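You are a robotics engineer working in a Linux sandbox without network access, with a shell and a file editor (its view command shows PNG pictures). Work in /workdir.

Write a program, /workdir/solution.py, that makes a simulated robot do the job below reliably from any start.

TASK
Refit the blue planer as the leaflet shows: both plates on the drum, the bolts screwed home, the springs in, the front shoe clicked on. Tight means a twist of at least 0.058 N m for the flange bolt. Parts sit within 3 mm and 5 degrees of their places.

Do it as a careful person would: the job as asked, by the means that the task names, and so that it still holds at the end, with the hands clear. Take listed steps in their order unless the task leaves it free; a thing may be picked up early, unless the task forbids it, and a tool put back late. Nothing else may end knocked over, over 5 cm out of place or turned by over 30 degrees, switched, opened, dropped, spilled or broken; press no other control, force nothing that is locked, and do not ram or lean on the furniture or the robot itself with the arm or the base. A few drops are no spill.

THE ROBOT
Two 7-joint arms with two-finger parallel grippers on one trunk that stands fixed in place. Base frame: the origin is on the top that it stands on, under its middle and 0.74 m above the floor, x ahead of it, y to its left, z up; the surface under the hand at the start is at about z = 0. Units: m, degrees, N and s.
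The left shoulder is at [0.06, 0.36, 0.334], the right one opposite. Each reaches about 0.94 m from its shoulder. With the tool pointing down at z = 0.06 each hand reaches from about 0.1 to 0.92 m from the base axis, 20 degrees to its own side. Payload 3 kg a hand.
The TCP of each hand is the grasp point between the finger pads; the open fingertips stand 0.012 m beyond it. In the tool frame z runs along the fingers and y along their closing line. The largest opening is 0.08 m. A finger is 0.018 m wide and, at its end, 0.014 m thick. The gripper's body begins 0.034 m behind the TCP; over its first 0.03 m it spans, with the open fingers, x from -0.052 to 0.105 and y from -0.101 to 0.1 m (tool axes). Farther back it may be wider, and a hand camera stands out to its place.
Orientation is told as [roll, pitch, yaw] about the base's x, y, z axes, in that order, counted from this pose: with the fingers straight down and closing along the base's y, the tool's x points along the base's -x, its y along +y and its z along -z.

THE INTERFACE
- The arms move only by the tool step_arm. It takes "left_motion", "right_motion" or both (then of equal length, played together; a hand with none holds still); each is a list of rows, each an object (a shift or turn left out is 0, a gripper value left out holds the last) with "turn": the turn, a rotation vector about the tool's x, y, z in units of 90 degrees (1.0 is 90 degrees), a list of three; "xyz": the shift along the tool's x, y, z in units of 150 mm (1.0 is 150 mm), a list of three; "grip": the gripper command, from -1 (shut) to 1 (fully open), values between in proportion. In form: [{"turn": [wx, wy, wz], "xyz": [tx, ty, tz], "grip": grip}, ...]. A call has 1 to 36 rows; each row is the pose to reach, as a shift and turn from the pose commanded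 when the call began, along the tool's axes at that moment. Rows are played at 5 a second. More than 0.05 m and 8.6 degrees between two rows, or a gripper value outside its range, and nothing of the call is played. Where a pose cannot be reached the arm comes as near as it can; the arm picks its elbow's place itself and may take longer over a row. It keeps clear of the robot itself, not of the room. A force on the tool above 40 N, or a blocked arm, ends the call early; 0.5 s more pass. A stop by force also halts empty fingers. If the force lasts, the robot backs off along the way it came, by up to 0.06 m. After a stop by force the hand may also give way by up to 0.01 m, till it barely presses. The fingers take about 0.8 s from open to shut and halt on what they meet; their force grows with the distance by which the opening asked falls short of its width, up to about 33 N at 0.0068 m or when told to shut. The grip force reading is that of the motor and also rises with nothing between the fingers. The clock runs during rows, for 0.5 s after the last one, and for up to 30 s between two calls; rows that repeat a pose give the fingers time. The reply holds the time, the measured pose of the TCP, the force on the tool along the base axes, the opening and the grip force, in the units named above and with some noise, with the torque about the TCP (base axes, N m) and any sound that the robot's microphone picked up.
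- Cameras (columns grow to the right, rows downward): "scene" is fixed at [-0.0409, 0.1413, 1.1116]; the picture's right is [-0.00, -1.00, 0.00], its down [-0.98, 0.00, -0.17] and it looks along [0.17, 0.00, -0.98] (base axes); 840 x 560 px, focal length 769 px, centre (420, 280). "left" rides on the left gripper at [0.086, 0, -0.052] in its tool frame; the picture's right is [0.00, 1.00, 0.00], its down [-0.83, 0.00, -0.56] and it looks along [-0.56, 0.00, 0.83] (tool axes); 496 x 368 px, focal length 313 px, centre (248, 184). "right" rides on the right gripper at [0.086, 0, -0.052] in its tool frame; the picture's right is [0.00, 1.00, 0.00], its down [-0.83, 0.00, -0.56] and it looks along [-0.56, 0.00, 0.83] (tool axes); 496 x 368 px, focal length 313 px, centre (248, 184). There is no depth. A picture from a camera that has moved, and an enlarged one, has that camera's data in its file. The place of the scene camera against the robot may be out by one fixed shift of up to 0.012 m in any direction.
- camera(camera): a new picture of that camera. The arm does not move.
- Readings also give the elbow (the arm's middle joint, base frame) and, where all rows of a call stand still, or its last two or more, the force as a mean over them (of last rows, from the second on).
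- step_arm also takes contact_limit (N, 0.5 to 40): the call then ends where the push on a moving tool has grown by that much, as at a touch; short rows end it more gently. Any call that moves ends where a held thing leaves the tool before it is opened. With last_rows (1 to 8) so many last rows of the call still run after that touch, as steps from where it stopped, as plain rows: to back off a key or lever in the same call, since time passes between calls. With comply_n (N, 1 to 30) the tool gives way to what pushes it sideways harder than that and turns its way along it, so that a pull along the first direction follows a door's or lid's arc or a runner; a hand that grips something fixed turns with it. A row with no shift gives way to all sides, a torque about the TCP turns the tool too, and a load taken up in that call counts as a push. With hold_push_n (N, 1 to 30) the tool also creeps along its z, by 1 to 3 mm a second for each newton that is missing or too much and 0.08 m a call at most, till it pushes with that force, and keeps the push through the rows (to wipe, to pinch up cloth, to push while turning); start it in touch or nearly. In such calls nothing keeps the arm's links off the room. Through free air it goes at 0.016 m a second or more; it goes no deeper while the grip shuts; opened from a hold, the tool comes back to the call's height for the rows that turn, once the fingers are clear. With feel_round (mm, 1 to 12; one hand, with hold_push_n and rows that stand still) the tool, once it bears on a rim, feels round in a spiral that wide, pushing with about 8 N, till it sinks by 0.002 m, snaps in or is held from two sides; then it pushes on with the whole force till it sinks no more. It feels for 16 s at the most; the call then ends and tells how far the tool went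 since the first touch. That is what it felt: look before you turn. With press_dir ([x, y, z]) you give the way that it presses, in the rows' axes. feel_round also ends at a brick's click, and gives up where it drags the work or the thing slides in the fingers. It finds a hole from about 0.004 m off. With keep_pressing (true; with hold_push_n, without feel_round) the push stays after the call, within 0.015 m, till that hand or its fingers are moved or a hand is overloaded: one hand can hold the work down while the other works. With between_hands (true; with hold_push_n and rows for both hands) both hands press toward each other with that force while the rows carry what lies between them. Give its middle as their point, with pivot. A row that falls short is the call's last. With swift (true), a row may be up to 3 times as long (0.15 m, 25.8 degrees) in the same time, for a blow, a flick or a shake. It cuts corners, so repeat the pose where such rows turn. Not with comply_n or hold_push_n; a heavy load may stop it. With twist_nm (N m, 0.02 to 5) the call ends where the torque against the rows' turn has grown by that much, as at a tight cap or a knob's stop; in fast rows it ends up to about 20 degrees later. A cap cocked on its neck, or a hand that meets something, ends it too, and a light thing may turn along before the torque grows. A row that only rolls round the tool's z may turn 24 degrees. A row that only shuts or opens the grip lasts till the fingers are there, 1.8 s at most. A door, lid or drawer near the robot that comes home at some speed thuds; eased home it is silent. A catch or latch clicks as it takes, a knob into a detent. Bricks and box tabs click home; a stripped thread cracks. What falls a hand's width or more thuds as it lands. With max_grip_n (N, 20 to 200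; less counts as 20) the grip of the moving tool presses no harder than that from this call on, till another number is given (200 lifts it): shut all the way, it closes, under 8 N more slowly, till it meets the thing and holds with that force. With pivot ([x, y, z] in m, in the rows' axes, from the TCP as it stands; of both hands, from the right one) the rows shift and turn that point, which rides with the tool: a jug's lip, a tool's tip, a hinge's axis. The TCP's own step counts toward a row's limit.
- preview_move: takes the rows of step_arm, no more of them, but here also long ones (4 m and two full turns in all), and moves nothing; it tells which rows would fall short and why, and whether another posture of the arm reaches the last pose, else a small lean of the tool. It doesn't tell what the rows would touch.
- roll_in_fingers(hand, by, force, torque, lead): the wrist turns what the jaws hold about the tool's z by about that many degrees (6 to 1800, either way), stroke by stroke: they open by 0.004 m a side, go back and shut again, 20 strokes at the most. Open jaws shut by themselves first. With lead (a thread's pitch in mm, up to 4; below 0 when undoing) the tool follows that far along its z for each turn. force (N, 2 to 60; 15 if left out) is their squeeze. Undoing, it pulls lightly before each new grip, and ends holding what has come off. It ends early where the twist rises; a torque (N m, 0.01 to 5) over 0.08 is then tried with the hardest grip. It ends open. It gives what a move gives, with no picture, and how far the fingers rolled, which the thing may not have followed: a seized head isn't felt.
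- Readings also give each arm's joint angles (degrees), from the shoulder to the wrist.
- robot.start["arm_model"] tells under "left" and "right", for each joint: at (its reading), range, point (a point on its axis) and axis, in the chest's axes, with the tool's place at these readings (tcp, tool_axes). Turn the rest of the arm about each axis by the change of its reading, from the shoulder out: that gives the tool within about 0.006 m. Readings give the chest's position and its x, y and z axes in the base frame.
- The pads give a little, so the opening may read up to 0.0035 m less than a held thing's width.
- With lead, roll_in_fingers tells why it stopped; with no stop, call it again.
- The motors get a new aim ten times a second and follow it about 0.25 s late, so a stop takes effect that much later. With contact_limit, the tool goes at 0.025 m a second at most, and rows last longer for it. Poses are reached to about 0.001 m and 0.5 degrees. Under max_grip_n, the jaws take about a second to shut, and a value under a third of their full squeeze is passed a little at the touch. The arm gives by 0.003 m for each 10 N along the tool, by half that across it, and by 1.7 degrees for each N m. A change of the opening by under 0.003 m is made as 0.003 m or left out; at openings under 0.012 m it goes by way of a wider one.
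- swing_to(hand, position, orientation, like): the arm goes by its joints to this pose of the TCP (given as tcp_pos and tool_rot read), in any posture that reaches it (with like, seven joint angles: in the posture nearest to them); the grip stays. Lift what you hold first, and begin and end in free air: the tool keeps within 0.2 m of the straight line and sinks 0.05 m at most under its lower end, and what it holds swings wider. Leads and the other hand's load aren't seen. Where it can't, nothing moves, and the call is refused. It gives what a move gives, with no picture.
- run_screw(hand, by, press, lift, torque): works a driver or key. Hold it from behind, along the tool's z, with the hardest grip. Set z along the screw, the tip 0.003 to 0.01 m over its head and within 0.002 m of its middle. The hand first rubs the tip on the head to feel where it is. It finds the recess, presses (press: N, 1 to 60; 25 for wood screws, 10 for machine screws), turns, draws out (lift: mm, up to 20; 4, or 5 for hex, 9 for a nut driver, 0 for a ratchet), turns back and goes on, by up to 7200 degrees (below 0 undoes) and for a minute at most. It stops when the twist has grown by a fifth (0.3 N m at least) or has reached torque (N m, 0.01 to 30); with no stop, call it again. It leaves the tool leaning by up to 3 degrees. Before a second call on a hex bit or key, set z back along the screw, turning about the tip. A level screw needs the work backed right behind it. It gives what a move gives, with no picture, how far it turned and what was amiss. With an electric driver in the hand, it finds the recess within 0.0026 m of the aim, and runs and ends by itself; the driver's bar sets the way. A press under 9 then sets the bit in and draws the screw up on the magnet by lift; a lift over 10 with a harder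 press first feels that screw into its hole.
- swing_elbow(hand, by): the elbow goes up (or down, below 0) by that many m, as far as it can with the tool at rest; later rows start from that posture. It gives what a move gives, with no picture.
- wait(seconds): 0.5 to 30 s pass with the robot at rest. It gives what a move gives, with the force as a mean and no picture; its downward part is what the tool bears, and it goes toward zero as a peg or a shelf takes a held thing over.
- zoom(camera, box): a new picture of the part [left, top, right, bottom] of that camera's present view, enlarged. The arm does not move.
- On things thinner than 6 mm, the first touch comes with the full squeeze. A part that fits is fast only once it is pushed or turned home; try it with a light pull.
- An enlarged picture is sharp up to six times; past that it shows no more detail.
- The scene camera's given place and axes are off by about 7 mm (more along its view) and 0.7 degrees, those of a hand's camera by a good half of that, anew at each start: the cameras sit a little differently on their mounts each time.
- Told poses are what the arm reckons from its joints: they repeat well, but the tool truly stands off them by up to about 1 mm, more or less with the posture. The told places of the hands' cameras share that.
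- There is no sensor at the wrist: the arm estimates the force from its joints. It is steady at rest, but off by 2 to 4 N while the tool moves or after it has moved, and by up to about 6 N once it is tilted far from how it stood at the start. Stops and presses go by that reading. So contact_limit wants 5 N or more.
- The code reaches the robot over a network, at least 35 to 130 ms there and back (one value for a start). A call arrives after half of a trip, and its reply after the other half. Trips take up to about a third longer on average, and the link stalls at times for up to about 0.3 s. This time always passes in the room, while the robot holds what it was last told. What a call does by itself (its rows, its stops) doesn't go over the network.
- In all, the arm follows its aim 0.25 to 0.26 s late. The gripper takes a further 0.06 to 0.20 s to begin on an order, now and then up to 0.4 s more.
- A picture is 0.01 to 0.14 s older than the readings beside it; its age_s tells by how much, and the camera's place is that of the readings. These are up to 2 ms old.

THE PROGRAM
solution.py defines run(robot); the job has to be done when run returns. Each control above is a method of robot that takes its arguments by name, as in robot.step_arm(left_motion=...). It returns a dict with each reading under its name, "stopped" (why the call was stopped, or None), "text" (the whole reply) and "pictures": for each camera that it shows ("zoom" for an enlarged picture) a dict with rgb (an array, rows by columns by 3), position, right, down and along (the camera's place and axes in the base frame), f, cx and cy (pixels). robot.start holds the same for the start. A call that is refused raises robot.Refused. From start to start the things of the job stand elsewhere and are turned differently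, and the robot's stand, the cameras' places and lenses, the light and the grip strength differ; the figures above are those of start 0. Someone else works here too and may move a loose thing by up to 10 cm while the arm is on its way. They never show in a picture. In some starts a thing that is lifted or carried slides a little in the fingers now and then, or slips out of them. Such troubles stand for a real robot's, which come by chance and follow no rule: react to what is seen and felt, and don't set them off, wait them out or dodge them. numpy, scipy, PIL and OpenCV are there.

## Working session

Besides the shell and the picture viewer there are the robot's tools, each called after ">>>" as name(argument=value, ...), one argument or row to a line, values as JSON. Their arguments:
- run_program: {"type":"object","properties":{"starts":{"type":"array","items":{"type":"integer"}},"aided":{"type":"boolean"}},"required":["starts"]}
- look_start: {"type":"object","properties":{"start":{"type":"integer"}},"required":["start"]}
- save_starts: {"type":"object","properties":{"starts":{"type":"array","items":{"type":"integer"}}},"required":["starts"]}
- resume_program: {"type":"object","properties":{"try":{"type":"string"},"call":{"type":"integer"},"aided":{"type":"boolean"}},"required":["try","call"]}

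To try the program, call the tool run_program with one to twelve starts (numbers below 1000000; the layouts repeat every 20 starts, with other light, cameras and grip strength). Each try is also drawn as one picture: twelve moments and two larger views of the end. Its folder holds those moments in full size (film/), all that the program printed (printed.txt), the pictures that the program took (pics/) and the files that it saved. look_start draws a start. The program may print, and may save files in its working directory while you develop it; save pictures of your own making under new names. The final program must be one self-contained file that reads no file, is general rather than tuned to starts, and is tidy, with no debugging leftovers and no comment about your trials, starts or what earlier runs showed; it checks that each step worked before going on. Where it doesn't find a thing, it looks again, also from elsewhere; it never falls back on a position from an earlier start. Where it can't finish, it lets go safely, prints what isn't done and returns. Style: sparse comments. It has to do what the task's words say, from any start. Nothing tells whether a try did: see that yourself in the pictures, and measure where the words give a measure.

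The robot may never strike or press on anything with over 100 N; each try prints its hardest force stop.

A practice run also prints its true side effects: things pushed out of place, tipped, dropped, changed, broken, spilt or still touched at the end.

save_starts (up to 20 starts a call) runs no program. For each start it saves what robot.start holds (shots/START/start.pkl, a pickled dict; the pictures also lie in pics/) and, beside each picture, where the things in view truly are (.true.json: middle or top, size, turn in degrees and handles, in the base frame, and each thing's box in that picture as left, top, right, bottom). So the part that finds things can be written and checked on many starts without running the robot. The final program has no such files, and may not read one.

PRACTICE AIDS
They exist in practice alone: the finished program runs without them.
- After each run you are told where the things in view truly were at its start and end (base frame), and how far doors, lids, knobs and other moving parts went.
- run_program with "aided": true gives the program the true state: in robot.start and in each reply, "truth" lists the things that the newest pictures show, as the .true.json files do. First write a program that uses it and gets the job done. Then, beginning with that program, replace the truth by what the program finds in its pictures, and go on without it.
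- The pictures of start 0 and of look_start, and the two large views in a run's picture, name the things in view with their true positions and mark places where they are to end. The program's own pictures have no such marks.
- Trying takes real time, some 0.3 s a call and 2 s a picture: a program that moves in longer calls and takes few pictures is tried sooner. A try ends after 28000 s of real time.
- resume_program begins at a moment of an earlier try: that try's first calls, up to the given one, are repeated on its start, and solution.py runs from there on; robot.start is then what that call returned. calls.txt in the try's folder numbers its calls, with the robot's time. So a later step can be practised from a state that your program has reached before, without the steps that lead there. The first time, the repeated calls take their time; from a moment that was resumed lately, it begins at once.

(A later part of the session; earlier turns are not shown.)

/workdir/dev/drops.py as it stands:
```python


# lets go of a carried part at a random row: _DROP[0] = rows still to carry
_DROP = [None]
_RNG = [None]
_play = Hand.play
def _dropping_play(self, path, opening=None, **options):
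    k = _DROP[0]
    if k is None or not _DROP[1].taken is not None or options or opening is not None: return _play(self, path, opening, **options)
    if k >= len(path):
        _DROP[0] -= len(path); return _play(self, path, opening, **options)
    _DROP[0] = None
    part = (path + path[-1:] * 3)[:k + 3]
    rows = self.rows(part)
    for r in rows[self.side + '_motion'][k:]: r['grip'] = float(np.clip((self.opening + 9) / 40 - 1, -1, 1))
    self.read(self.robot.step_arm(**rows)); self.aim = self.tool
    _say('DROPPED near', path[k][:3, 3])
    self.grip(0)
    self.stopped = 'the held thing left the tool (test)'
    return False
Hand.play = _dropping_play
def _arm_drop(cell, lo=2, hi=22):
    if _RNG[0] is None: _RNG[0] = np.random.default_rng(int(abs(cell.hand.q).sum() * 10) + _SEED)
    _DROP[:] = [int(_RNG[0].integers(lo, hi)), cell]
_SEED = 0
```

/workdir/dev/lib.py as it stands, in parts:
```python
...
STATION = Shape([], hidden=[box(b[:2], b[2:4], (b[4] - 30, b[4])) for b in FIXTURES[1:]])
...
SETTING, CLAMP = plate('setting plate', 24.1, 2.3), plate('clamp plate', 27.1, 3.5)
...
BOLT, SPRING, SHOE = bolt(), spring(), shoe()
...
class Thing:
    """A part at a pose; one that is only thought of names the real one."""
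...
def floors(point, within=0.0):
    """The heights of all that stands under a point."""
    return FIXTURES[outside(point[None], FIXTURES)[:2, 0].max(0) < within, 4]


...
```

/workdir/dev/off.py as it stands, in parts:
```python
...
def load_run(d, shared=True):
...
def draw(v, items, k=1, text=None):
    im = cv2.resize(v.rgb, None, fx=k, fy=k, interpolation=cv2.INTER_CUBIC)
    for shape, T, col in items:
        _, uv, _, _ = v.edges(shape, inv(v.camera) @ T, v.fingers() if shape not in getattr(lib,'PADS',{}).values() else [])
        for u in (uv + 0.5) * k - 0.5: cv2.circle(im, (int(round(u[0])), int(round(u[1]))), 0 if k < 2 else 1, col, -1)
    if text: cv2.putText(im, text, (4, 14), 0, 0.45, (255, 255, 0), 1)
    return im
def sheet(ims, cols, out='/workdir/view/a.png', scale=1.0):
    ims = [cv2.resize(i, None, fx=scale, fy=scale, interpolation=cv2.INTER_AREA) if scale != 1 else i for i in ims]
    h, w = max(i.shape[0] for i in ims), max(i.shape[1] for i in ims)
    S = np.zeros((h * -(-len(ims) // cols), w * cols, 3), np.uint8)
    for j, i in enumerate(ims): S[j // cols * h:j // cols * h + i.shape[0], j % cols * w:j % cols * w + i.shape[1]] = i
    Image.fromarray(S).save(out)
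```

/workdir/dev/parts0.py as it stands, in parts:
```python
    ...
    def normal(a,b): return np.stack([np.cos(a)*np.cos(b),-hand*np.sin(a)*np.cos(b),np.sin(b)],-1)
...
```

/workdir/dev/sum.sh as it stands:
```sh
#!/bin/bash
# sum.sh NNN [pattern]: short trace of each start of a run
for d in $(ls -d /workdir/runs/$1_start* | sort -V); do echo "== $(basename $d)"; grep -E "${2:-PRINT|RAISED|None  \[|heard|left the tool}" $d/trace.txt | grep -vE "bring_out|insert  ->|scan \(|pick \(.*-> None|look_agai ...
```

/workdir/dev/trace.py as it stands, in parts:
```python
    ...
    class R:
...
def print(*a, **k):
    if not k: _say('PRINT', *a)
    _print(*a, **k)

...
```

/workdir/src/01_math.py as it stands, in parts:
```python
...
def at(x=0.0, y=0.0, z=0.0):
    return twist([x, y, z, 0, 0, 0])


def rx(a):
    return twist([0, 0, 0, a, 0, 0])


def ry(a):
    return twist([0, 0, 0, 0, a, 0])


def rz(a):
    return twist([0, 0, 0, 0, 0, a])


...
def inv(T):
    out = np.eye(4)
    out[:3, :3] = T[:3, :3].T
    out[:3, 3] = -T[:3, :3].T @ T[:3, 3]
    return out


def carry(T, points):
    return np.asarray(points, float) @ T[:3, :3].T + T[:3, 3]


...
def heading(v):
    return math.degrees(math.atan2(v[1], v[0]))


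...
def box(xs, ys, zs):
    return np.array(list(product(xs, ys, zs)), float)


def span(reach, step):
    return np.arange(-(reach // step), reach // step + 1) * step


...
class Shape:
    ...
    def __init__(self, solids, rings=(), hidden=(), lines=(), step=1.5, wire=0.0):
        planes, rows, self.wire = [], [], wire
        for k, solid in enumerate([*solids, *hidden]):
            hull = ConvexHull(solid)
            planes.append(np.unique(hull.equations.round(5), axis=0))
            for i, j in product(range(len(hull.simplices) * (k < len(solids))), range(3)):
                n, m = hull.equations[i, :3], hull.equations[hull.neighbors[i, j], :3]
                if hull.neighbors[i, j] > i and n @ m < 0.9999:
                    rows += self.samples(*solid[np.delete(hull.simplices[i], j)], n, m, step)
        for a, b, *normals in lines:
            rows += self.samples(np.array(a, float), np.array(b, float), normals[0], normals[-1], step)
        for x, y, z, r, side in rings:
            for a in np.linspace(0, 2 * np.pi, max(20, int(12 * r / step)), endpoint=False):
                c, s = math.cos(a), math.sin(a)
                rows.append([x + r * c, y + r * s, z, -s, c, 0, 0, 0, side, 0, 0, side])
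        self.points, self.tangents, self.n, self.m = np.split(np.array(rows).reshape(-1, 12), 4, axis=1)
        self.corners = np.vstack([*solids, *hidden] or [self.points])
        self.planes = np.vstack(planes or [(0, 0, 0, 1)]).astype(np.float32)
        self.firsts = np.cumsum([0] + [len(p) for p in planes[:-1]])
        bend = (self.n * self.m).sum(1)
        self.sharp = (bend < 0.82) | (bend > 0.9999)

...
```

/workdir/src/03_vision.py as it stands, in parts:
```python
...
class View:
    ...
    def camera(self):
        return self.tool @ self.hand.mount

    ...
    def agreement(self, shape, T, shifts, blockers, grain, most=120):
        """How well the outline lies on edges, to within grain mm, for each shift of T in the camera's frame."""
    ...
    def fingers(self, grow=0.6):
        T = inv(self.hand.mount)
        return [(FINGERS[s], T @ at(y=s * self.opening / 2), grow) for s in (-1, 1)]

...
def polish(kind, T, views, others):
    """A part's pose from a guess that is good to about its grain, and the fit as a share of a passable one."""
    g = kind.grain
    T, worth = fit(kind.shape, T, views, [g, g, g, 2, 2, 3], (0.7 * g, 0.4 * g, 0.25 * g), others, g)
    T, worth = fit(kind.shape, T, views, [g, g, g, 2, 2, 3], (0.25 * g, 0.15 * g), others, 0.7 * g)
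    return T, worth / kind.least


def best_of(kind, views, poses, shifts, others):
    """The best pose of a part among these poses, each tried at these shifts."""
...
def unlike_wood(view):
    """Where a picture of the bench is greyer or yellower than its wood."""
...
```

>>> run_program(
  starts=[1,9,10,14,19,22,24,15],
  aided=true,
)

```text
start 1: the program ran to its end; ended at 491 s after 317 calls; force stops 0; side effects: none; picture: runs/046_start1/film.png
truly, at the start (base frame, m): setting plate middle [0.244, 0.2, 0.021], turned -90.0 degrees; drum clamp plate middle [0.244, 0.148, 0.022], turned -90.0 degrees; shoe spring middle [0.225, -0.071, 0.014], turned -90.0 degrees; shoe spring middle [0.263, -0.071, 0.014], turned -90.0 degrees; flange bolt middle [0.231, 0.105, 0.022], turned -90.0 degrees; flange bolt middle [0.261, 0.105, 0.022], turned -90.0 degrees; flange bolt middle [0.246, 0.081, 0.022], turned -90.0 degrees; front shoe middle [0.244, -0.129, 0.025], turned -90.0 degrees; planer leaflet middle [0.564, 0.235, 0.133], turned -76.0 degrees
truly, at the end (base frame, m): setting plate middle [0.359, -0.006, 0.166], turned -89.0 degrees; drum clamp plate middle [0.244, 0.15, 0.022], turned -90.0 degrees; shoe spring middle [0.307, -0.084, 0.024], turned -110.0 degrees; shoe spring middle [0.285, -0.078, 0.01], turned 0.0 degrees; flange bolt middle [0.231, 0.105, 0.022], turned -90.0 degrees; flange bolt middle [0.26, 0.106, 0.022], turned -88.0 degrees; flange bolt middle [0.28, 0.084, 0.01], turned -91.0 degrees; front shoe middle [0.256, -0.222, 0.017], turned 76.0 degrees; pivot nut middle [0.377, -0.42, 0.049], turned -90.0 degrees

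start 9: the program ran to its end; ended at 568 s after 353 calls; force stops 0; side effects: none; picture: runs/046_start9/film.png
truly, at the start (base frame, m): setting plate middle [0.244, 0.1, 0.021], turned -90.0 degrees; drum clamp plate middle [0.244, 0.048, 0.022], turned -90.0 degrees; shoe spring middle [0.225, -0.17, 0.014], turned -83.0 degrees; shoe spring middle [0.263, -0.171, 0.014], turned -90.0 degrees; flange bolt middle [0.231, 0.005, 0.022], turned -90.0 degrees; flange bolt middle [0.261, 0.005, 0.022], turned -90.0 degrees; flange bolt middle [0.246, -0.019, 0.022], turned -90.0 degrees; front shoe middle [0.244, -0.229, 0.025], turned -90.0 degrees; planer leaflet middle [0.594, 0.138, 0.133], turned -91.0 degrees
truly, at the end (base frame, m): setting plate middle [0.379, -0.141, 0.158], turned 99.0 degrees; drum clamp plate middle [0.377, -0.141, 0.161], turned -87.0 degrees; shoe spring middle [0.354, -0.196, 0.149], turned -74.0 degrees; shoe spring middle [0.34, -0.4, 0.006], turned -171.0 degrees; flange bolt middle [0.27, -0.133, 0.008], turned 94.0 degrees; flange bolt middle [0.152, 0.009, 0.009], turned 173.0 degrees; flange bolt middle [0.237, -0.131, 0.009], turned 110.0 degrees; front shoe middle [0.244, -0.229, 0.025], turned -90.0 degrees

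start 10: the program ran to its end; ended at 564 s after 371 calls; force stops 1, the hardest at 40 N; side effects: none; picture: runs/046_start10/film.png
truly, at the start (base frame, m): setting plate middle [0.194, 0.2, 0.021], turned -90.0 degrees; drum clamp plate middle [0.194, 0.148, 0.022], turned -90.0 degrees; shoe spring middle [0.175, -0.071, 0.014], turned -90.0 degrees; shoe spring middle [0.213, -0.071, 0.014], turned -90.0 degrees; flange bolt middle [0.181, 0.105, 0.022], turned -90.0 degrees; flange bolt middle [0.211, 0.105, 0.022], turned -90.0 degrees; flange bolt middle [0.196, 0.081, 0.022], turned -90.0 degrees; front shoe middle [0.194, -0.129, 0.025], turned -90.0 degrees; planer leaflet middle [0.525, 0.27, 0.133], turned -83.0 degrees
truly, at the end (base frame, m): setting plate middle [0.225, 0.135, 0.028], turned 0.0 degrees; drum clamp plate middle [0.194, 0.138, 0.024], turned 0.0 degrees; shoe spring middle [0.132, -0.058, 0.006], turned -152.0 degrees; shoe spring middle [0.212, -0.072, 0.014], turned -82.0 degrees; flange bolt middle [0.384, -0.21, 0.006], turned -49.0 degrees; flange bolt middle [0.21, 0.106, 0.022], turned -80.0 degrees; flange bolt middle [0.195, 0.082, 0.022], turned -88.0 degrees; front shoe middle [0.327, -0.096, 0.15], turned -90.0 degrees

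start 14: the program ran to its end; ended at 616 s after 413 calls; force stops 0; side effects: none; picture: runs/046_start14/film.png
truly, at the start (base frame, m): setting plate middle [0.144, 0.15, 0.021], turned -90.0 degrees; drum clamp plate middle [0.144, 0.098, 0.022], turned -90.0 degrees; shoe spring middle [0.125, -0.121, 0.014], turned -90.0 degrees; shoe spring middle [0.163, -0.121, 0.014], turned -90.0 degrees; flange bolt middle [0.131, 0.055, 0.022], turned -90.0 degrees; flange bolt middle [0.161, 0.055, 0.022], turned -90.0 degrees; flange bolt middle [0.146, 0.031, 0.022], turned -90.0 degrees; front shoe middle [0.144, -0.179, 0.025], turned -90.0 degrees; planer leaflet middle [0.508, 0.275, 0.133], turned -87.0 degrees
truly, at the end (base frame, m): setting plate middle [0.248, -0.037, 0.166], turned -89.0 degrees; drum clamp plate middle [0.16, 0.085, 0.021], turned -102.0 degrees; shoe spring middle [0.26, -0.387, 0.006], turned -147.0 degrees; shoe spring middle [0.426, -0.15, 0.006], turned 85.0 degrees; flange bolt middle [0.132, 0.055, 0.022], turned -109.0 degrees; flange bolt middle [0.304, -0.09, 0.16], turned -60.0 degrees; flange bolt middle [0.181, 0.002, 0.009], turned -81.0 degrees; front shoe middle [0.277, -0.146, 0.15], turned -90.0 degrees

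start 19: the program ran to its end; ended at 479 s after 300 calls; force stops 0; side effects: none; picture: runs/046_start19/film.png
truly, at the start (base frame, m): setting plate middle [0.244, 0.1, 0.021], turned -90.0 degrees; drum clamp plate middle [0.244, 0.048, 0.022], turned -90.0 degrees; shoe spring middle [0.211, -0.149, 0.014], turned 12.0 degrees; shoe spring middle [0.263, -0.171, 0.014], turned -90.0 degrees; flange bolt middle [0.231, 0.005, 0.022], turned -90.0 degrees; flange bolt middle [0.261, 0.005, 0.022], turned -90.0 degrees; flange bolt middle [0.246, -0.019, 0.022], turned -90.0 degrees; front shoe middle [0.244, -0.229, 0.025], turned -90.0 degrees; planer leaflet middle [0.58, 0.248, 0.133], turned -84.0 degrees; pivot nut middle [0.377, -0.52, 0.049], turned -90.0 degrees
truly, at the end (base frame, m): setting plate middle [0.256, 0.078, 0.018], turned -93.0 degrees; drum clamp plate middle [0.244, 0.061, 0.019], turned -90.0 degrees; shoe spring middle [0.598, -0.353, 0.006], turned 45.0 degrees; shoe spring middle [0.265, -0.083, 0.006], turned -82.0 degrees; flange bolt middle [0.231, 0.005, 0.022], turned -101.0 degrees; flange bolt middle [0.35, -0.14, 0.16], turned -58.0 degrees; flange bolt middle [0.246, -0.019, 0.022], turned -90.0 degrees; front shoe middle [0.377, -0.196, 0.15], turned -90.0 degrees

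start 22: the program ran to its end; ended at 542 s after 372 calls; force stops 0; side effects: none; picture: runs/046_start22/film.png
truly, at the start (base frame, m): setting plate middle [0.194, 0.25, 0.021], turned -90.0 degrees; drum clamp plate middle [0.194, 0.198, 0.022], turned -90.0 degrees; shoe spring middle [0.175, -0.021, 0.014], turned -90.0 degrees; shoe spring middle [0.213, -0.021, 0.014], turned -90.0 degrees; flange bolt middle [0.181, 0.155, 0.022], turned -90.0 degrees; flange bolt middle [0.211, 0.155, 0.022], turned -90.0 degrees; flange bolt middle [0.201, 0.115, 0.019], turned 66.0 degrees; front shoe middle [0.194, -0.079, 0.025], turned -90.0 degrees; planer leaflet middle [0.54, 0.347, 0.133], turned -93.0 degrees
truly, at the end (base frame, m): setting plate middle [0.193, 0.251, 0.021], turned -86.0 degrees; drum clamp plate middle [0.193, 0.2, 0.022], turned -90.0 degrees; shoe spring middle [0.248, -0.035, 0.026], turned -65.0 degrees; shoe spring middle [0.185, -0.001, 0.015], turned -55.0 degrees; flange bolt middle [0.181, 0.155, 0.022], turned -90.0 degrees; flange bolt middle [0.354, 0.01, 0.16], turned -61.0 degrees; flange bolt middle [0.327, 0.01, 0.16], turned 119.0 degrees; front shoe middle [0.327, -0.046, 0.15], turned -90.0 degrees

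start 24: the program ran to its end; ended at 645 s after 399 calls; force stops 0; side effects: none; picture: runs/046_start24/film.png
truly, at the start (base frame, m): setting plate middle [0.194, 0.25, 0.021], turned -90.0 degrees; drum clamp plate middle [0.194, 0.198, 0.022], turned -90.0 degrees; shoe spring middle [0.175, -0.021, 0.014], turned -90.0 degrees; shoe spring middle [0.213, -0.021, 0.014], turned -90.0 degrees; flange bolt middle [0.181, 0.155, 0.022], turned -90.0 degrees; flange bolt middle [0.211, 0.155, 0.022], turned -90.0 degrees; flange bolt middle [0.216, 0.12, 0.022], turned 29.0 degrees; front shoe middle [0.194, -0.079, 0.025], turned -90.0 degrees; door key middle [0.283, 0.716, 0.044], turned -90.0 degrees; planer leaflet middle [0.545, 0.333, 0.133], turned -80.0 degrees; door knob middle [0.283, 0.765, 0.045], turned -90.0 degrees
truly, at the end (base frame, m): setting plate middle [0.193, 0.25, 0.021], turned -90.0 degrees; drum clamp plate middle [0.194, 0.199, 0.022], turned -92.0 degrees; shoe spring middle [0.179, 0.032, 0.008], turned -113.0 degrees; shoe spring middle [0.262, -0.031, 0.026], turned -91.0 degrees; flange bolt middle [0.181, 0.155, 0.022], turned -90.0 degrees; flange bolt middle [0.21, 0.155, 0.022], turned -90.0 degrees; flange bolt middle [0.208, 0.075, 0.009], turned 31.0 degrees; front shoe middle [0.195, -0.079, 0.025], turned -90.0 degrees; pivot nut middle [0.327, -0.37, 0.049], turned -90.0 degrees

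start 15: the program ran to its end; ended at 504 s after 336 calls; force stops 0; side effects: none; picture: runs/046_start15/film.png
truly, at the start (base frame, m): setting plate middle [0.244, 0.25, 0.021], turned -90.0 degrees; drum clamp plate middle [0.244, 0.198, 0.022], turned -90.0 degrees; shoe spring middle [0.225, -0.021, 0.014], turned -90.0 degrees; shoe spring middle [0.263, -0.021, 0.014], turned -90.0 degrees; flange bolt middle [0.231, 0.155, 0.022], turned -90.0 degrees; flange bolt middle [0.261, 0.155, 0.022], turned -90.0 degrees; flange bolt middle [0.246, 0.131, 0.022], turned -90.0 degrees; front shoe middle [0.241, -0.167, 0.017], turned 73.0 degrees; planer leaflet middle [0.561, 0.309, 0.133], turned -77.0 degrees
truly, at the end (base frame, m): setting plate middle [0.304, 0.131, 0.033], turned -90.0 degrees; drum clamp plate middle [0.244, 0.2, 0.022], turned -90.0 degrees; shoe spring middle [0.25, -0.029, 0.018], turned -90.0 degrees; shoe spring middle [0.263, -0.021, 0.014], turned -90.0 degrees; flange bolt middle [0.231, 0.156, 0.022], turned -100.0 degrees; flange bolt middle [0.35, 0.01, 0.16], turned -62.0 degrees; flange bolt middle [0.193, 0.09, 0.009], turned -108.0 degrees; front shoe middle [0.242, -0.168, 0.017], turned 73.0 degrees; pivot nut middle [0.377, -0.37, 0.049], turned -90.0 degrees
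```

```bash
cd /workdir; dev/sum.sh 046 "LANDED|NOWAY|TROUBLE|trouble.*(short|met|longer|not)" 130 | sed 's/LANDED //; s/ *\[ */[/g'
```

```text
== 046_start1
  150 setting plate[-18.  34.  14.] tilt 0 yaw -89.0 foot[0.165, 0.168] from[-1. -4. 45.]
  177 clamp plate[-133.  190. -130.] tilt 0 yaw -90.0 foot[0.02, 0.024] from[-134.  189.   20.]
  218 bolt[-117.  144. -130.] tilt 0 yaw -88.0 foot[0.013, 0.031] from[-116.  146.  -82.]
  245 trouble the fingers met something on their way to the bolt
  261 bolt[-146.  145. -130.] tilt 0 yaw -90.0 foot[0.013, 0.031] from[-132.  121.   48.]
  383 spring[-70.  -47. -128.] tilt 90 yaw -97.0 foot[0.015, 0.034] from[-21. -56.  58.]
  432 spring[-90.  -38. -142.] tilt 90 yaw 0.0 foot[0.001, 0.018] from[20. -56.  75.]
  473 front shoe[-119. -182. -135.] tilt 180 yaw 76.0 foot[0.0, 0.033] from[-133.  -89.   42.]
== 046_start9
  128 setting plate[2. -2.  6.] tilt 166 yaw 99.0 foot[0.152, 0.164] from[1. -3. 46.]
  164 clamp plate unseen
  183 bolt[-225.  149. -143.] tilt 180 yaw 173.0 foot[0.0, 0.018] from[-41.  24.  75.]
  214 bolt[-107.    7. -144.] tilt 109 yaw 94.0 foot[-0.002, 0.017] from[-59.  72.  75.]
  267 bolt[-140.    9. -143.] tilt 179 yaw 110.0 foot[0.0, 0.018] from[-87.  82.  76.]
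  471 spring[-23. -55.  -3.] tilt 47 yaw -74.0 foot[0.137, 0.162] from[-23. -56.  21.]
  508 spring[-37. -259. -146.] tilt 90 yaw -171.0 foot[-0.003, 0.016] from[-6. -50.  75.]
  549 front shoe[-133.  -88. -127.] tilt 0 yaw -90.0 foot[0.008, 0.041] from[-132.  -89.  -73.]
== 046_start10
  166 setting plate[-100.  183. -127.] tilt 0 yaw -90.0 foot[0.024, 0.026] from[-67. 118.  74.]
  205 trouble the clamp plate was not gripped
  222 bolt[-117.  147. -130.] tilt 0 yaw -80.0 foot[0.013, 0.031] from[-115.  144.   -3.]
  268 bolt[56. -169. -146.] tilt 67 yaw -49.0 foot[-0.006, 0.017] from[27. -1. 57.]
  315 bolt[-132.  123. -130.] tilt 0 yaw -88.0 foot[0.013, 0.031] from[-109.  100.   76.]
  451 spring[-195.  -17. -146.] tilt 90 yaw -152.0 foot[-0.003, 0.016] from[-152.  -30.  -92.]
  497 spring[-115.  -31. -138.] tilt 0 yaw -82.0 foot[0.006, 0.023] from[-115.  -30.  112.]
  544 front shoe[0. -55.  -2.] tilt 0 yaw -90.0 foot[0.133, 0.166] from[1. -56.  62.]
== 046_start14
  150 setting plate[-29.  53.  14.] tilt 0 yaw -89.0 foot[0.165, 0.168] from[-0. -3. 75.]
  185 clamp plate[-117.  175. -131.] tilt 4 yaw -102.0 foot[0.018, 0.025] from[-84. 116.  76.]
  228 bolt[-145.  145. -130.] tilt 0 yaw -109.0 foot[0.013, 0.031] from[-146.  145.   23.]
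  276 bolt[27. -0.  8.] tilt 0 yaw -60.0 foot[0.151, 0.169] from[27. -0. 58.]
  313 bolt[-96.   92. -143.] tilt 0 yaw -81.0 foot[0.0, 0.018] from[-56.  52.  75.]
  450 spring[-18. -297. -146.] tilt 90 yaw -147.0 foot[-0.003, 0.016] from[-22. -56. 147.]
  521 spring[148.  -60. -146.] tilt 90 yaw 85.0 foot[-0.003, 0.016] from[21. -57.  41.]
  596 front shoe[-1. -55.  -2.] tilt 0 yaw -90.0 foot[0.133, 0.166] from[0. -56.  49.]
== 046_start15
  168 setting plate[-73.  121. -119.] tilt 134 yaw -90.0 foot[0.003, 0.062] from[-39.  70.  76.]
  203 clamp plate[-132.  190. -130.] tilt 0 yaw -90.0 foot[0.02, 0.024] from[-133.  188.   20.]
  247 bolt[-27.  -0.   8.] tilt 0 yaw -62.0 foot[0.151, 0.169] from[-29.  -1.  57.]
  273 bolt[-145.  146. -130.] tilt 0 yaw -100.0 foot[0.013, 0.031] from[-146.  145.   -3.]
  316 bolt[-184.   80. -143.] tilt 180 yaw -108.0 foot[0.0, 0.018] from[-23.  19.  75.]
  442 spring[-128.  -41. -134.] tilt 0 yaw -90.0 foot[0.01, 0.027] from[-74. -46.  75.]
  469 trouble the fingers met something on their way to the spring
  487 front shoe[-136. -179. -135.] tilt 0 yaw 73.0 foot[0.0, 0.033] from[-135. -177.   49.]
== 046_start19
  133 setting plate[-120.  218. -134.] tilt 9 yaw -93.0 foot[0.013, 0.024] from[-93. 166.  75.]
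  174 trouble the clamp plate is no longer where it was
  195 bolt[-26.   0.   8.] tilt 0 yaw -58.0 foot[0.151, 0.169] from[-28.  -0.  57.]
  224 bolt[-145.  145. -130.] tilt 0 yaw -101.0 foot[0.013, 0.031] from[-124.  127.   75.]
  256 bolt[-130.  121. -130.] tilt 0 yaw -90.0 foot[0.013, 0.031] from[-130.  121.  -81.]
  378 spring[221. -214. -146.] tilt 90 yaw 45.0 foot[-0.003, 0.016] from[-21. -56.  41.]
  426 spring[-112.   56. -146.] tilt 90 yaw -82.0 foot[-0.003, 0.016] from[-89. -35.  75.]
  466 front shoe[0. -57.  -2.] tilt 0 yaw -90.0 foot[0.133, 0.166] from[0. -56.  61.]
== 046_start22
  162 setting plate[-134.  241. -132.] tilt 0 yaw -86.0 foot[0.02, 0.023] from[-132.  241.   75.]
  203 clamp plate[-134.  190. -131.] tilt 0 yaw -90.0 foot[0.02, 0.024] from[-116.  165.   76.]
  244 bolt[-146.  145. -131.] tilt 0 yaw -90.0 foot[0.013, 0.031] from[-145.  145.  -82.]
  293 bolt[27. -1.  8.] tilt 0 yaw -61.0 foot[0.151, 0.169] from[27. -0. 57.]
  332 bolt[-0. -1.  8.] tilt 0 yaw 119.0 foot[0.151, 0.169] from[-0.  0. 59.]
  441 spring[-80.  -45. -126.] tilt 0 yaw -65.0 foot[0.018, 0.035] from[-45. -52.  75.]
  480 spring[-142.  -10. -137.] tilt 105 yaw -55.0 foot[0.003, 0.026] from[-115.  -29.  -92.]
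  523 front shoe[-1. -56.  -2.] tilt 0 yaw -90.0 foot[0.133, 0.166] from[0. -56.  61.]
== 046_start24
  169 setting plate[-134.  240. -132.] tilt 0 yaw -90.0 foot[0.02, 0.023] from[-132.  240.   -7.]
  204 clamp plate[-133.  189. -131.] tilt 0 yaw -92.0 foot[0.02, 0.024] from[-133.  188.   -7.]
  244 bolt[-117.  144. -131.] tilt 0 yaw -90.0 foot[0.013, 0.031] from[-116.  145.  -82.]
  285 bolt[-146.  145. -131.] tilt 0 yaw -90.0 foot[0.013, 0.031] from[-146.  145.  -82.]
  333 bolt[-119.   64. -144.] tilt 180 yaw 31.0 foot[0.0, 0.018] from[-113.  108.  200.]
  518 spring[-149.   22. -144.] tilt 0 yaw -113.0 foot[0.0, 0.017] from[-153.  -29.  -91.]
  583 spring[-66.  -41. -126.] tilt 0 yaw -91.0 foot[0.018, 0.035] from[-6. -51.  75.]
  627 front shoe[-133.  -89. -127.] tilt 0 yaw -90.0 foot[0.008, 0.041] from[-132.  -90.  -73.]
```

```bash
cd /workdir
cat > dev/ds.py <<'E'
from off import *
KINDS={k.name:k for k in (SETTING,CLAMP,BOLT,SPRING,SHOE)}
def cases(runs=None):
    for d in runs or sorted(glob.glob('/workdir/runs/046_start*')):
        groups={}
        for v in load_run(d,shared=False):
            if v.note: groups.setdefault(tuple(v.note['p']),[]).append(v)
        for vs in groups.values():
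            if len(vs)>=3: yield d.split('_start')[1],vs[0].note,vs
def odd(n):
    p=n['p']
    home=[(-133,240),(-133,188),(-116,145),(-146,145),(-131,121),(-114,-31),(-152,-31),(-133,-89),(27,0),(-27,0),(0,0),(0,-56)]
    return n['t']['tilt']>3 or min(np.hypot(p[0]-x,p[1]-y) for x,y in home)>4
E
cat > dev/t4.py <<'E'
from ds import *
ims=[]
for s,n,vs in cases():
    if odd(n):
        for v in vs[1:3]: ims.append(draw(v,[],1,'%s %s %s t%d'%(s,n['kind'][:6],n['p'].round(),n['t']['tilt'])))
print(len(ims)); sheet(ims,8,scale=0.42)
E
python3 dev/t4.py
```

```text
60
```

View /workdir/view/a.png

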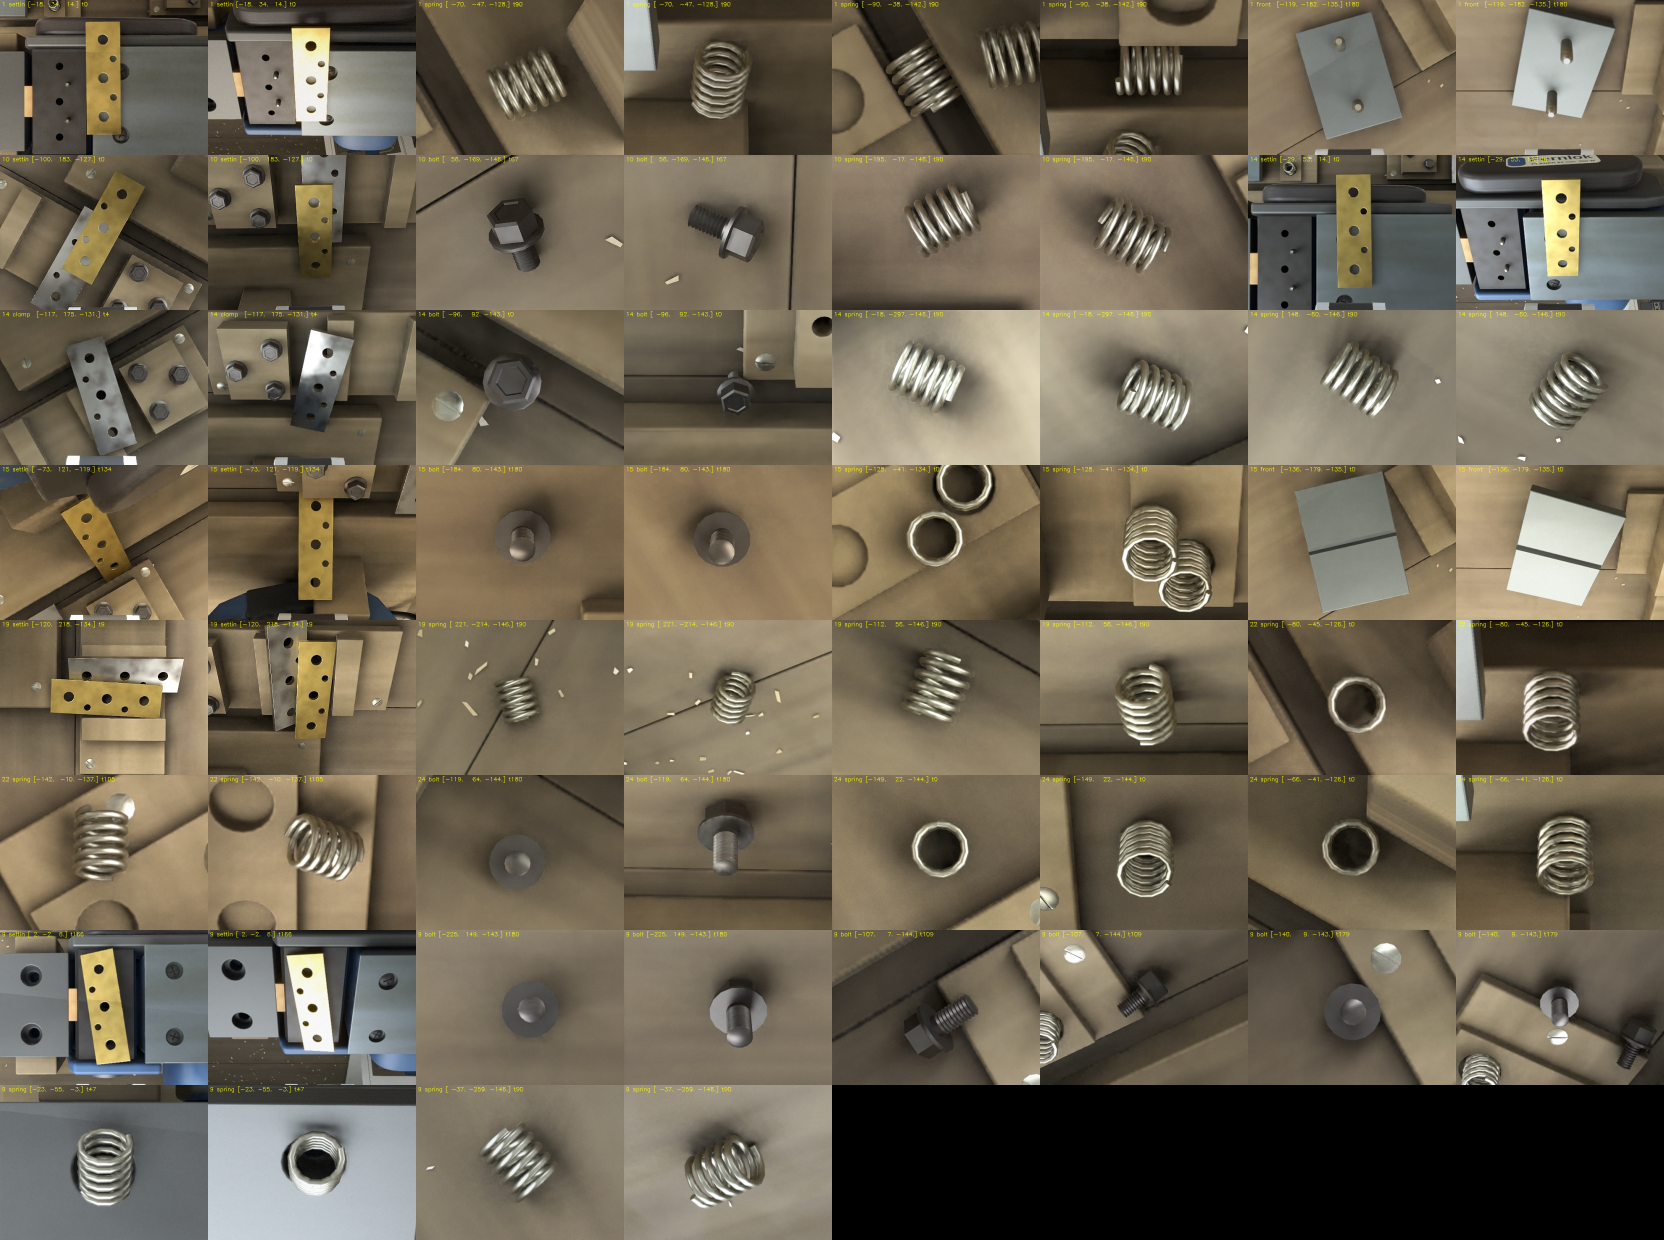

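```bash
cd /workdir && cat > dev/t5.py <<'E'
from ds import *
def sphere(step, stop):
    return [rz(yaw) @ ry(tilt) for tilt in np.arange(0, stop + 1, step) for yaw in np.linspace(0, 360, max(1, round(360 * math.sin(math.radians(tilt)) / step)), endpoint=False)]
TUMBLES={'bolt':[R@rz(a) for R in sphere(15,180) for a in (0,30)],'spring':[R@rz(a) for R in sphere(15,90) for a in (0,120,240)]}
def second(kind,views,T,others):
    middle=carry(T,kind.middle)
    if kind.round: poses=[at(*middle)@R@at(*-kind.middle) for R in TUMBLES[kind.name]]
    else:
        L=at(*middle)@rz(heading(T[:3,0]))
        poses=[L@rz(c)@ry(a)@rx(b)@at(*-kind.middle) for a in span(49,7) for b in span(48,12) for c in (0,180)]
    steps=span(3.1*kind.grain,kind.grain)
    return best_of(kind,views,poses,box(steps,steps,span(5.1*kind.grain,kind.grain)),others)
ims=[]; rng=np.random.default_rng(0)
for s,n,vs in cases():
    if not odd(n): continue
    kind=KINDS[n['kind']]; views=vs[1:3]; others=[(STATION,np.eye(4),-1)]
    spot=n['p']+rng.normal(0,1.5,3); spot[2]=max(floors(spot,6).max()+2,-138)
    length=18 if kind.round else 82
    steps = span(max(4 + 2 * kind.grain, length / 2 - kind.radius / 2 - 20 * (length > 40)), kind.grain)
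    t0=time.time()
    T,w=best_of(kind,views,[at(*spot)@R for R in kind.rests],box(steps,steps,span(14,kind.grain)),others); t1=time.time()
    T2,w2=second(kind,views,T,others) if kind is not SHOE else (T,w)
    a,b=Thing(kind,T),Thing(kind,T2)
    print('%2s %-7s %s t%3d | %.2f t%3.0f e%s | %.2f t%3.0f e%s  %.0f+%.0fs'%(s,kind.name[:7],n['p'].round(),n['t']['tilt'],w,a.tilt,(a.middle-n['p']).round(),w2,b.tilt,(b.middle-n['p']).round(),t1-t0,time.time()-t1),flush=True)
    for v in views: ims.append(draw(v,[(kind.shape,T2 if w2>w else T,(255,0,0))],2))
sheet(ims,8,scale=0.21)
E
python3 dev/t5.py
```

```text
 1 setting [-18.  34.  14.] t  0 | 1.40 t  1 e[-0.  0.  1.] | 1.40 t  1 e[-0.  0.  1.]  1+3s
 1 spring  [ -70.  -47. -128.] t 90 | 1.79 t 90 e[ 0. -1. -2.] | 1.74 t 90 e[ 0. -1. -2.]  3+5s
 1 spring  [ -90.  -38. -142.] t 90 | 1.75 t 90 e[-2.  1.  1.] | 1.75 t 90 e[-2.  1.  1.]  3+4s
 1 front s [-119. -182. -135.] t180 | 1.84 t180 e[-2. -0. -0.] | 1.84 t180 e[-2. -0. -0.]  1+0s
10 setting [-100.  183. -127.] t  0 | 1.31 t  0 e[ 0. -0. -0.] | 1.32 t  3 e[ 0. -0. -0.]  1+3s
10 bolt    [  56. -169. -146.] t 67 | 1.48 t 68 e[ 0. -1. -0.] | 1.03 t 64 e[ 0. -0. -1.]  3+5s
10 spring  [-195.  -17. -146.] t 90 | 1.82 t 90 e[-1. -0.  1.] | 1.96 t 90 e[ 0. -1.  1.]  3+5s
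14 setting [-29.  53.  14.] t  0 | 1.39 t  0 e[0. 0. 0.] | 1.39 t  1 e[0. 0. 0.]  1+3s
14 clamp p [-117.  175. -131.] t  4 | 1.36 t  4 e[ 1. -0.  0.] | 1.36 t  5 e[ 1. -0.  0.]  1+3s
14 bolt    [ -96.   92. -143.] t  0 | 1.51 t  0 e[-0.  1.  0.] | 1.51 t  0 e[-0.  1.  0.]  3+4s
14 spring  [ -18. -297. -146.] t 90 | 1.50 t 90 e[ 1. -2.  1.] | 1.52 t 90 e[ 1. -1.  1.]  2+4s
14 spring  [ 148.  -60. -146.] t 90 | 1.77 t 90 e[-1. -1.  1.] | 1.69 t 90 e[ 1. -1.  1.]  3+5s
15 setting [ -73.  121. -119.] t134 | 0.60 t  3 e[  8.  -0. -19.] | 1.36 t 48 e[ 1.  1. -0.]  1+3s
15 bolt    [-184.   80. -143.] t180 | 1.05 t179 e[ 0.  0. -1.] | 1.52 t180 e[-0.  0.  0.]  4+4s
15 spring  [-128.  -41. -134.] t  0 | 2.01 t  1 e[1. 1. 1.] | 2.01 t  0 e[1. 1. 2.]  3+4s
15 front s [-136. -179. -135.] t  0 | 1.78 t  0 e[ 0.  1. -1.] | 1.78 t  0 e[ 0.  1. -1.]  1+0s
19 setting [-120.  218. -134.] t  9 | 1.39 t  8 e[-1. -0.  0.] | 1.39 t  8 e[-1. -0.  0.]  1+4s
19 spring  [ 221. -214. -146.] t 90 | 1.60 t 90 e[-0.  1.  0.] | 1.59 t 90 e[1. 0. 0.]  3+4s
19 spring  [-112.   56. -146.] t 90 | 1.67 t 92 e[ 3.  1. -2.] | 1.79 t 91 e[1. 1. 1.]  2+5s
22 spring  [ -80.  -45. -126.] t  0 | 2.18 t  2 e[ 0. -1.  1.] | 2.18 t  1 e[ 0. -1.  1.]  2+5s
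22 spring  [-142.  -10. -137.] t105 | 1.44 t 91 e[ 2.  0. -0.] | 1.44 t 91 e[ 2.  0. -0.]  3+5s
24 bolt    [-119.   64. -144.] t180 | 1.30 t179 e[ 0.  1. -0.] | 1.30 t179 e[ 0.  1. -0.]  4+5s
24 spring  [-149.   22. -144.] t  0 | 2.04 t  1 e[ 1. -1.  1.] | 2.04 t  1 e[ 1. -1.  1.]  2+5s
24 spring  [ -66.  -41. -126.] t  0 | 2.13 t  1 e[ 0. -1.  0.] | 2.12 t  3 e[ 0. -1.  2.]  2+4s
 9 setting [ 2. -2.  6.] t166 | 1.41 t 13 e[ 0.  1. -0.] | 1.41 t 14 e[0. 1. 0.]  1+3s
 9 bolt    [-225.  149. -143.] t180 | 1.40 t180 e[0. 1. 0.] | 1.38 t179 e[0. 1. 0.]  3+4s
 9 bolt    [-107.    7. -144.] t109 | 0.62 t178 e[ 0.  7. -6.] | 0.66 t150 e[ 2.  7. -9.]  3+4s
 9 bolt    [-140.    9. -143.] t179 | 1.57 t178 e[ 0.  0. -0.] | 1.54 t178 e[ 0.  0. -0.]  3+4s
 9 spring  [-23. -55.  -3.] t 47 | 1.64 t  5 e[ 1. -0. -4.] | 1.97 t 46 e[ 0. -0.  0.]  2+4s
 9 spring  [ -37. -259. -146.] t 90 | 1.30 t 89 e[-0.  0.  1.] | 1.34 t 91 e[-0. -1.  1.]  2+5s
```

```bash
cd /workdir && cat > dev/t6.py <<'E'
from ds import *
ims=[]
for s,n,vs in cases():
    if (s=='9' and n['t']['tilt']==109) or (s=='22' and n['t']['tilt']==105) or (s=='24' and n['t']['tilt']==180):
        for v in vs: ims.append(draw(v,[],1))
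        m=unlike_wood(vs[0]); ims[-4]=ims[-4].copy(); ims[-4][m]=(255,0,0)
sheet(ims,4,scale=0.8)
E
python3 dev/t6.py
```

```text
(no output)
```

View /workdir/view/a.png

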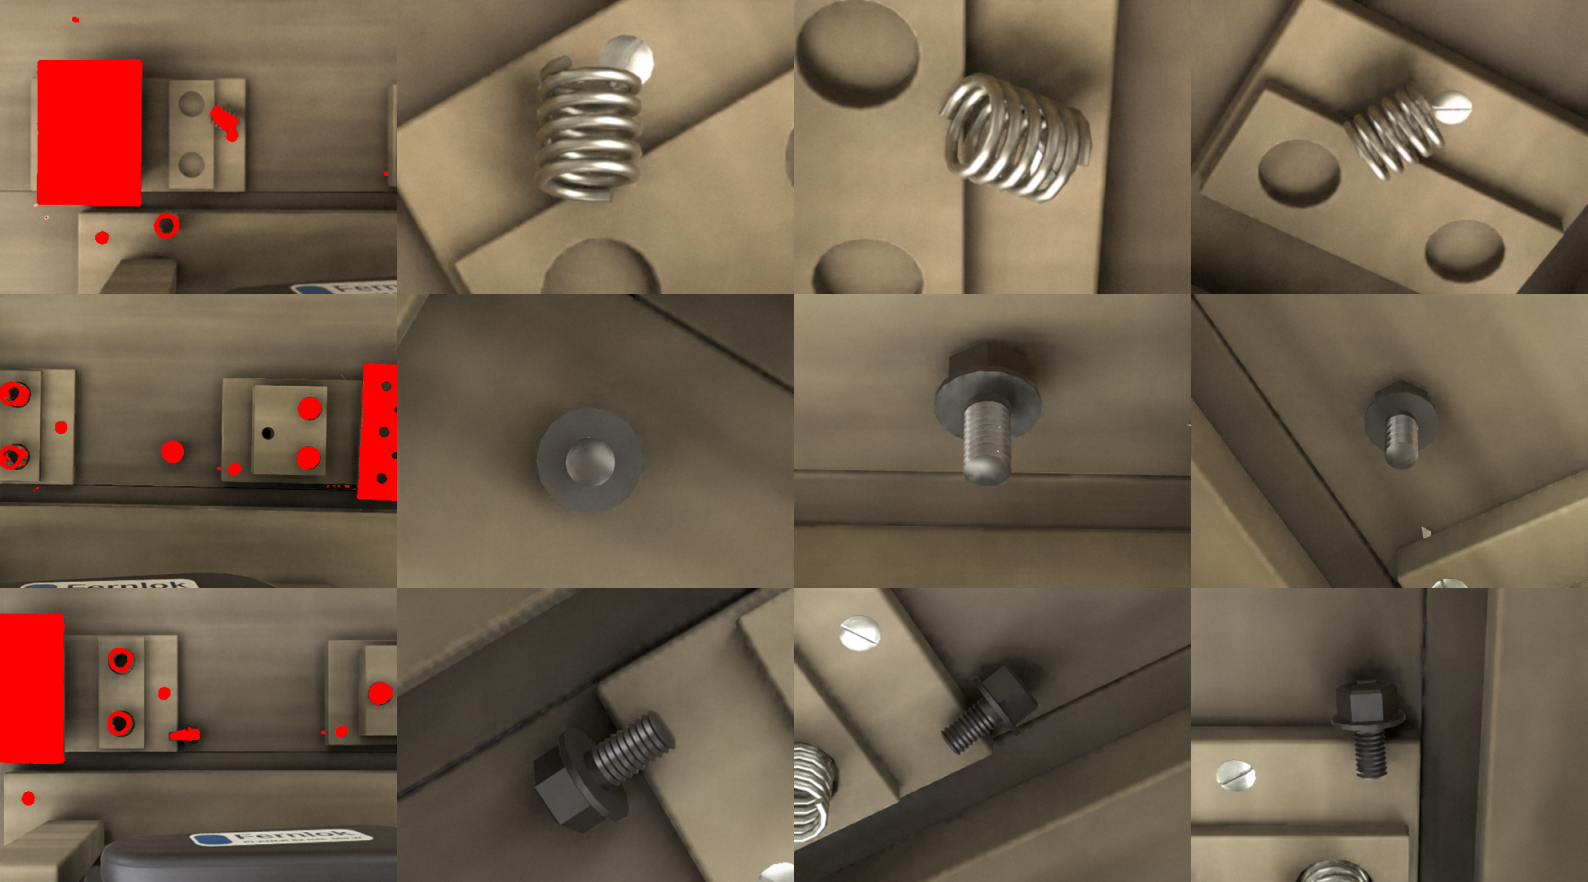

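```bash
cd /workdir && cat > dev/t6.py <<'E'
from ds import *
ims=[]
for s,n,vs in cases(['/workdir/runs/046_start9']):
    if n['t']['tilt']==109:
        kind=BOLT; others=[(STATION,np.eye(4),-1)]
        for views in (vs[1:3],vs[1:4:2],vs[2:4]):
            steps=span(3,1.3); sh=box(steps,steps,steps); out=[]
            for yaw in range(60,121,6):
              for tilt in (102,109):
                for a in (0,15,30,45):
                    T=at(*n['p'])@rz(yaw)@ry(tilt)@rz(a)@at(*-kind.middle)
                    w=[v.agreement(kind.shape,inv(v.camera)@T,sh@v.camera[:3,:3],v.fingers(),1.3,90) for v in views]
                    k=sum(w).argmax(); out.append((sum(w)[k],[x[k].round(2) for x in w],yaw,tilt,a,at(*sh[k])@T))
            out.sort(key=lambda o:-o[0])
            for o in out[:3]:
                T,w=polish(kind,o[5],views,others); print(o[:5],w,Thing(kind,T).middle,Thing(kind,T).tilt)
            for v in views: ims.append(draw(v,[(kind.shape,T,(255,0,0))],1))
            steps=span(6.6,1.3); sh=box(steps,steps,span(14,1.3)); out=[]
            for R in kind.rests:
                T=at(*n['p'][:2],-138)@R
                w=sum(v.agreement(kind.shape,inv(v.camera)@T,sh@v.camera[:3,:3],v.fingers(),1.3,90) for v in views)
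                out.append((w.max().round(2),round(Thing(kind,T).tilt),round(heading(T[:3,2])),sh[w.argmax()]))
            print(sorted(out,key=lambda o:-o[0])[:8])
sheet(ims,3,scale=0.9)
E
python3 dev/t6.py | sed 's/np.float32//g;s/array//g'
```

```text
(np.float64(0.6772664986583855), [np.float64(0.43), np.float64(0.25)], 90, 102, 45) 0.9804070514233709 [-106.77    6.98 -144.67] 105.76224035464227
(np.float64(0.6626155941786059), [np.float64(0.48), np.float64(0.19)], 84, 102, 45) 0.8711678320425607 [-106.14    6.97 -147.06] 103.34360111445197
(np.float64(0.6488114450017254), [np.float64(0.31), np.float64(0.34)], 96, 102, 45) 0.9667840628797044 [-106.75    6.7  -144.68] 102.50061373744522
[(np.float64(0.85), 180, 0, ([ 0. ,  6.5, -9.1])), (np.float64(0.83), 180, 30, ([  0. ,   6.5, -10.4])), (np.float64(0.8), 180, 45, ([ 0. ,  6.5, -9.1])), (np.float64(0.78), 180, 15, ([  0. ,   6.5, -10.4])), (np.float64(0.65), 0, 0, ([ -1.3,   6.5, -13. ])), (np.float64(0.62), 0, 0, ([ -1.3,   6.5, -13. ])), (np.float64(0.61), 0, 0, ([  2.6,  -3.9, -11.7])), (np.float64(0.6), 102, 60, ([-6.5, -6.5, -9.1]))]
(np.float64(0.7739457774654852), [np.float64(0.43), np.float64(0.35)], 90, 102, 45) 0.9492945840853029 [-106.75    6.58 -145.96] 102.70878778981103
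(np.float64(0.7469602890884504), [np.float64(0.41), np.float64(0.34)], 90, 102, 15) 1.0147472055158757 [-106.94    6.73 -145.57] 102.79371279182217
(np.float64(0.7327509870300253), [np.float64(0.41), np.float64(0.33)], 84, 109, 45) 0.9296176429955073 [-106.3     6.86 -144.83] 107.96395829984984
[(np.float64(1.02), 180, 45, ([ 0. ,  6.5, -5.2])), (np.float64(1.01), 180, 0, ([  0. ,   6.5, -13. ])), (np.float64(1.0), 180, 15, ([ 0. ,  6.5, -6.5])), (np.float64(0.99), 180, 30, ([ 0. ,  6.5, -6.5])), (np.float64(0.83), 0, 0, ([  1.3,   6.5, -13. ])), (np.float64(0.75), 0, 0, ([  1.3,   6.5, -13. ])), (np.float64(0.73), 0, 0, ([  1.3,   6.5, -13. ])), (np.float64(0.72), 102, 84, ([  1.3,   0. , -11.7]))]
(np.float64(0.6348514584538949), [np.float64(0.25), np.float64(0.39)], 102, 109, 0) 0.9830360097107016 [-106.9     7.4  -144.02] 108.25160583959197
(np.float64(0.631086791680556), [np.float64(0.4), np.float64(0.23)], 102, 109, 45) 1.1087802118716554 [-106.52    7.29 -144.51] 110.13234031651892
(np.float64(0.602408639371801), [np.float64(0.22), np.float64(0.38)], 96, 102, 15) 1.058718990707173 [-106.38    7.59 -144.15] 102.87798530952607
[(np.float64(0.87), 180, 0, ([  1.3,   3.9, -13. ])), (np.float64(0.81), 180, 30, ([  1.3,   3.9, -11.7])), (np.float64(0.77), 180, 15, ([  1.3,   5.2, -10.4])), (np.float64(0.76), 0, 0, ([  1.3,   6.5, -13. ])), (np.float64(0.76), 180, 45, ([  1.3,   3.9, -13. ])), (np.float64(0.75), 0, 0, ([  0. ,   6.5, -13. ])), (np.float64(0.75), 0, 0, ([  1.3,   6.5, -13. ])), (np.float64(0.75), 0, 0, ([  0. ,   6.5, -13. ]))]
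```

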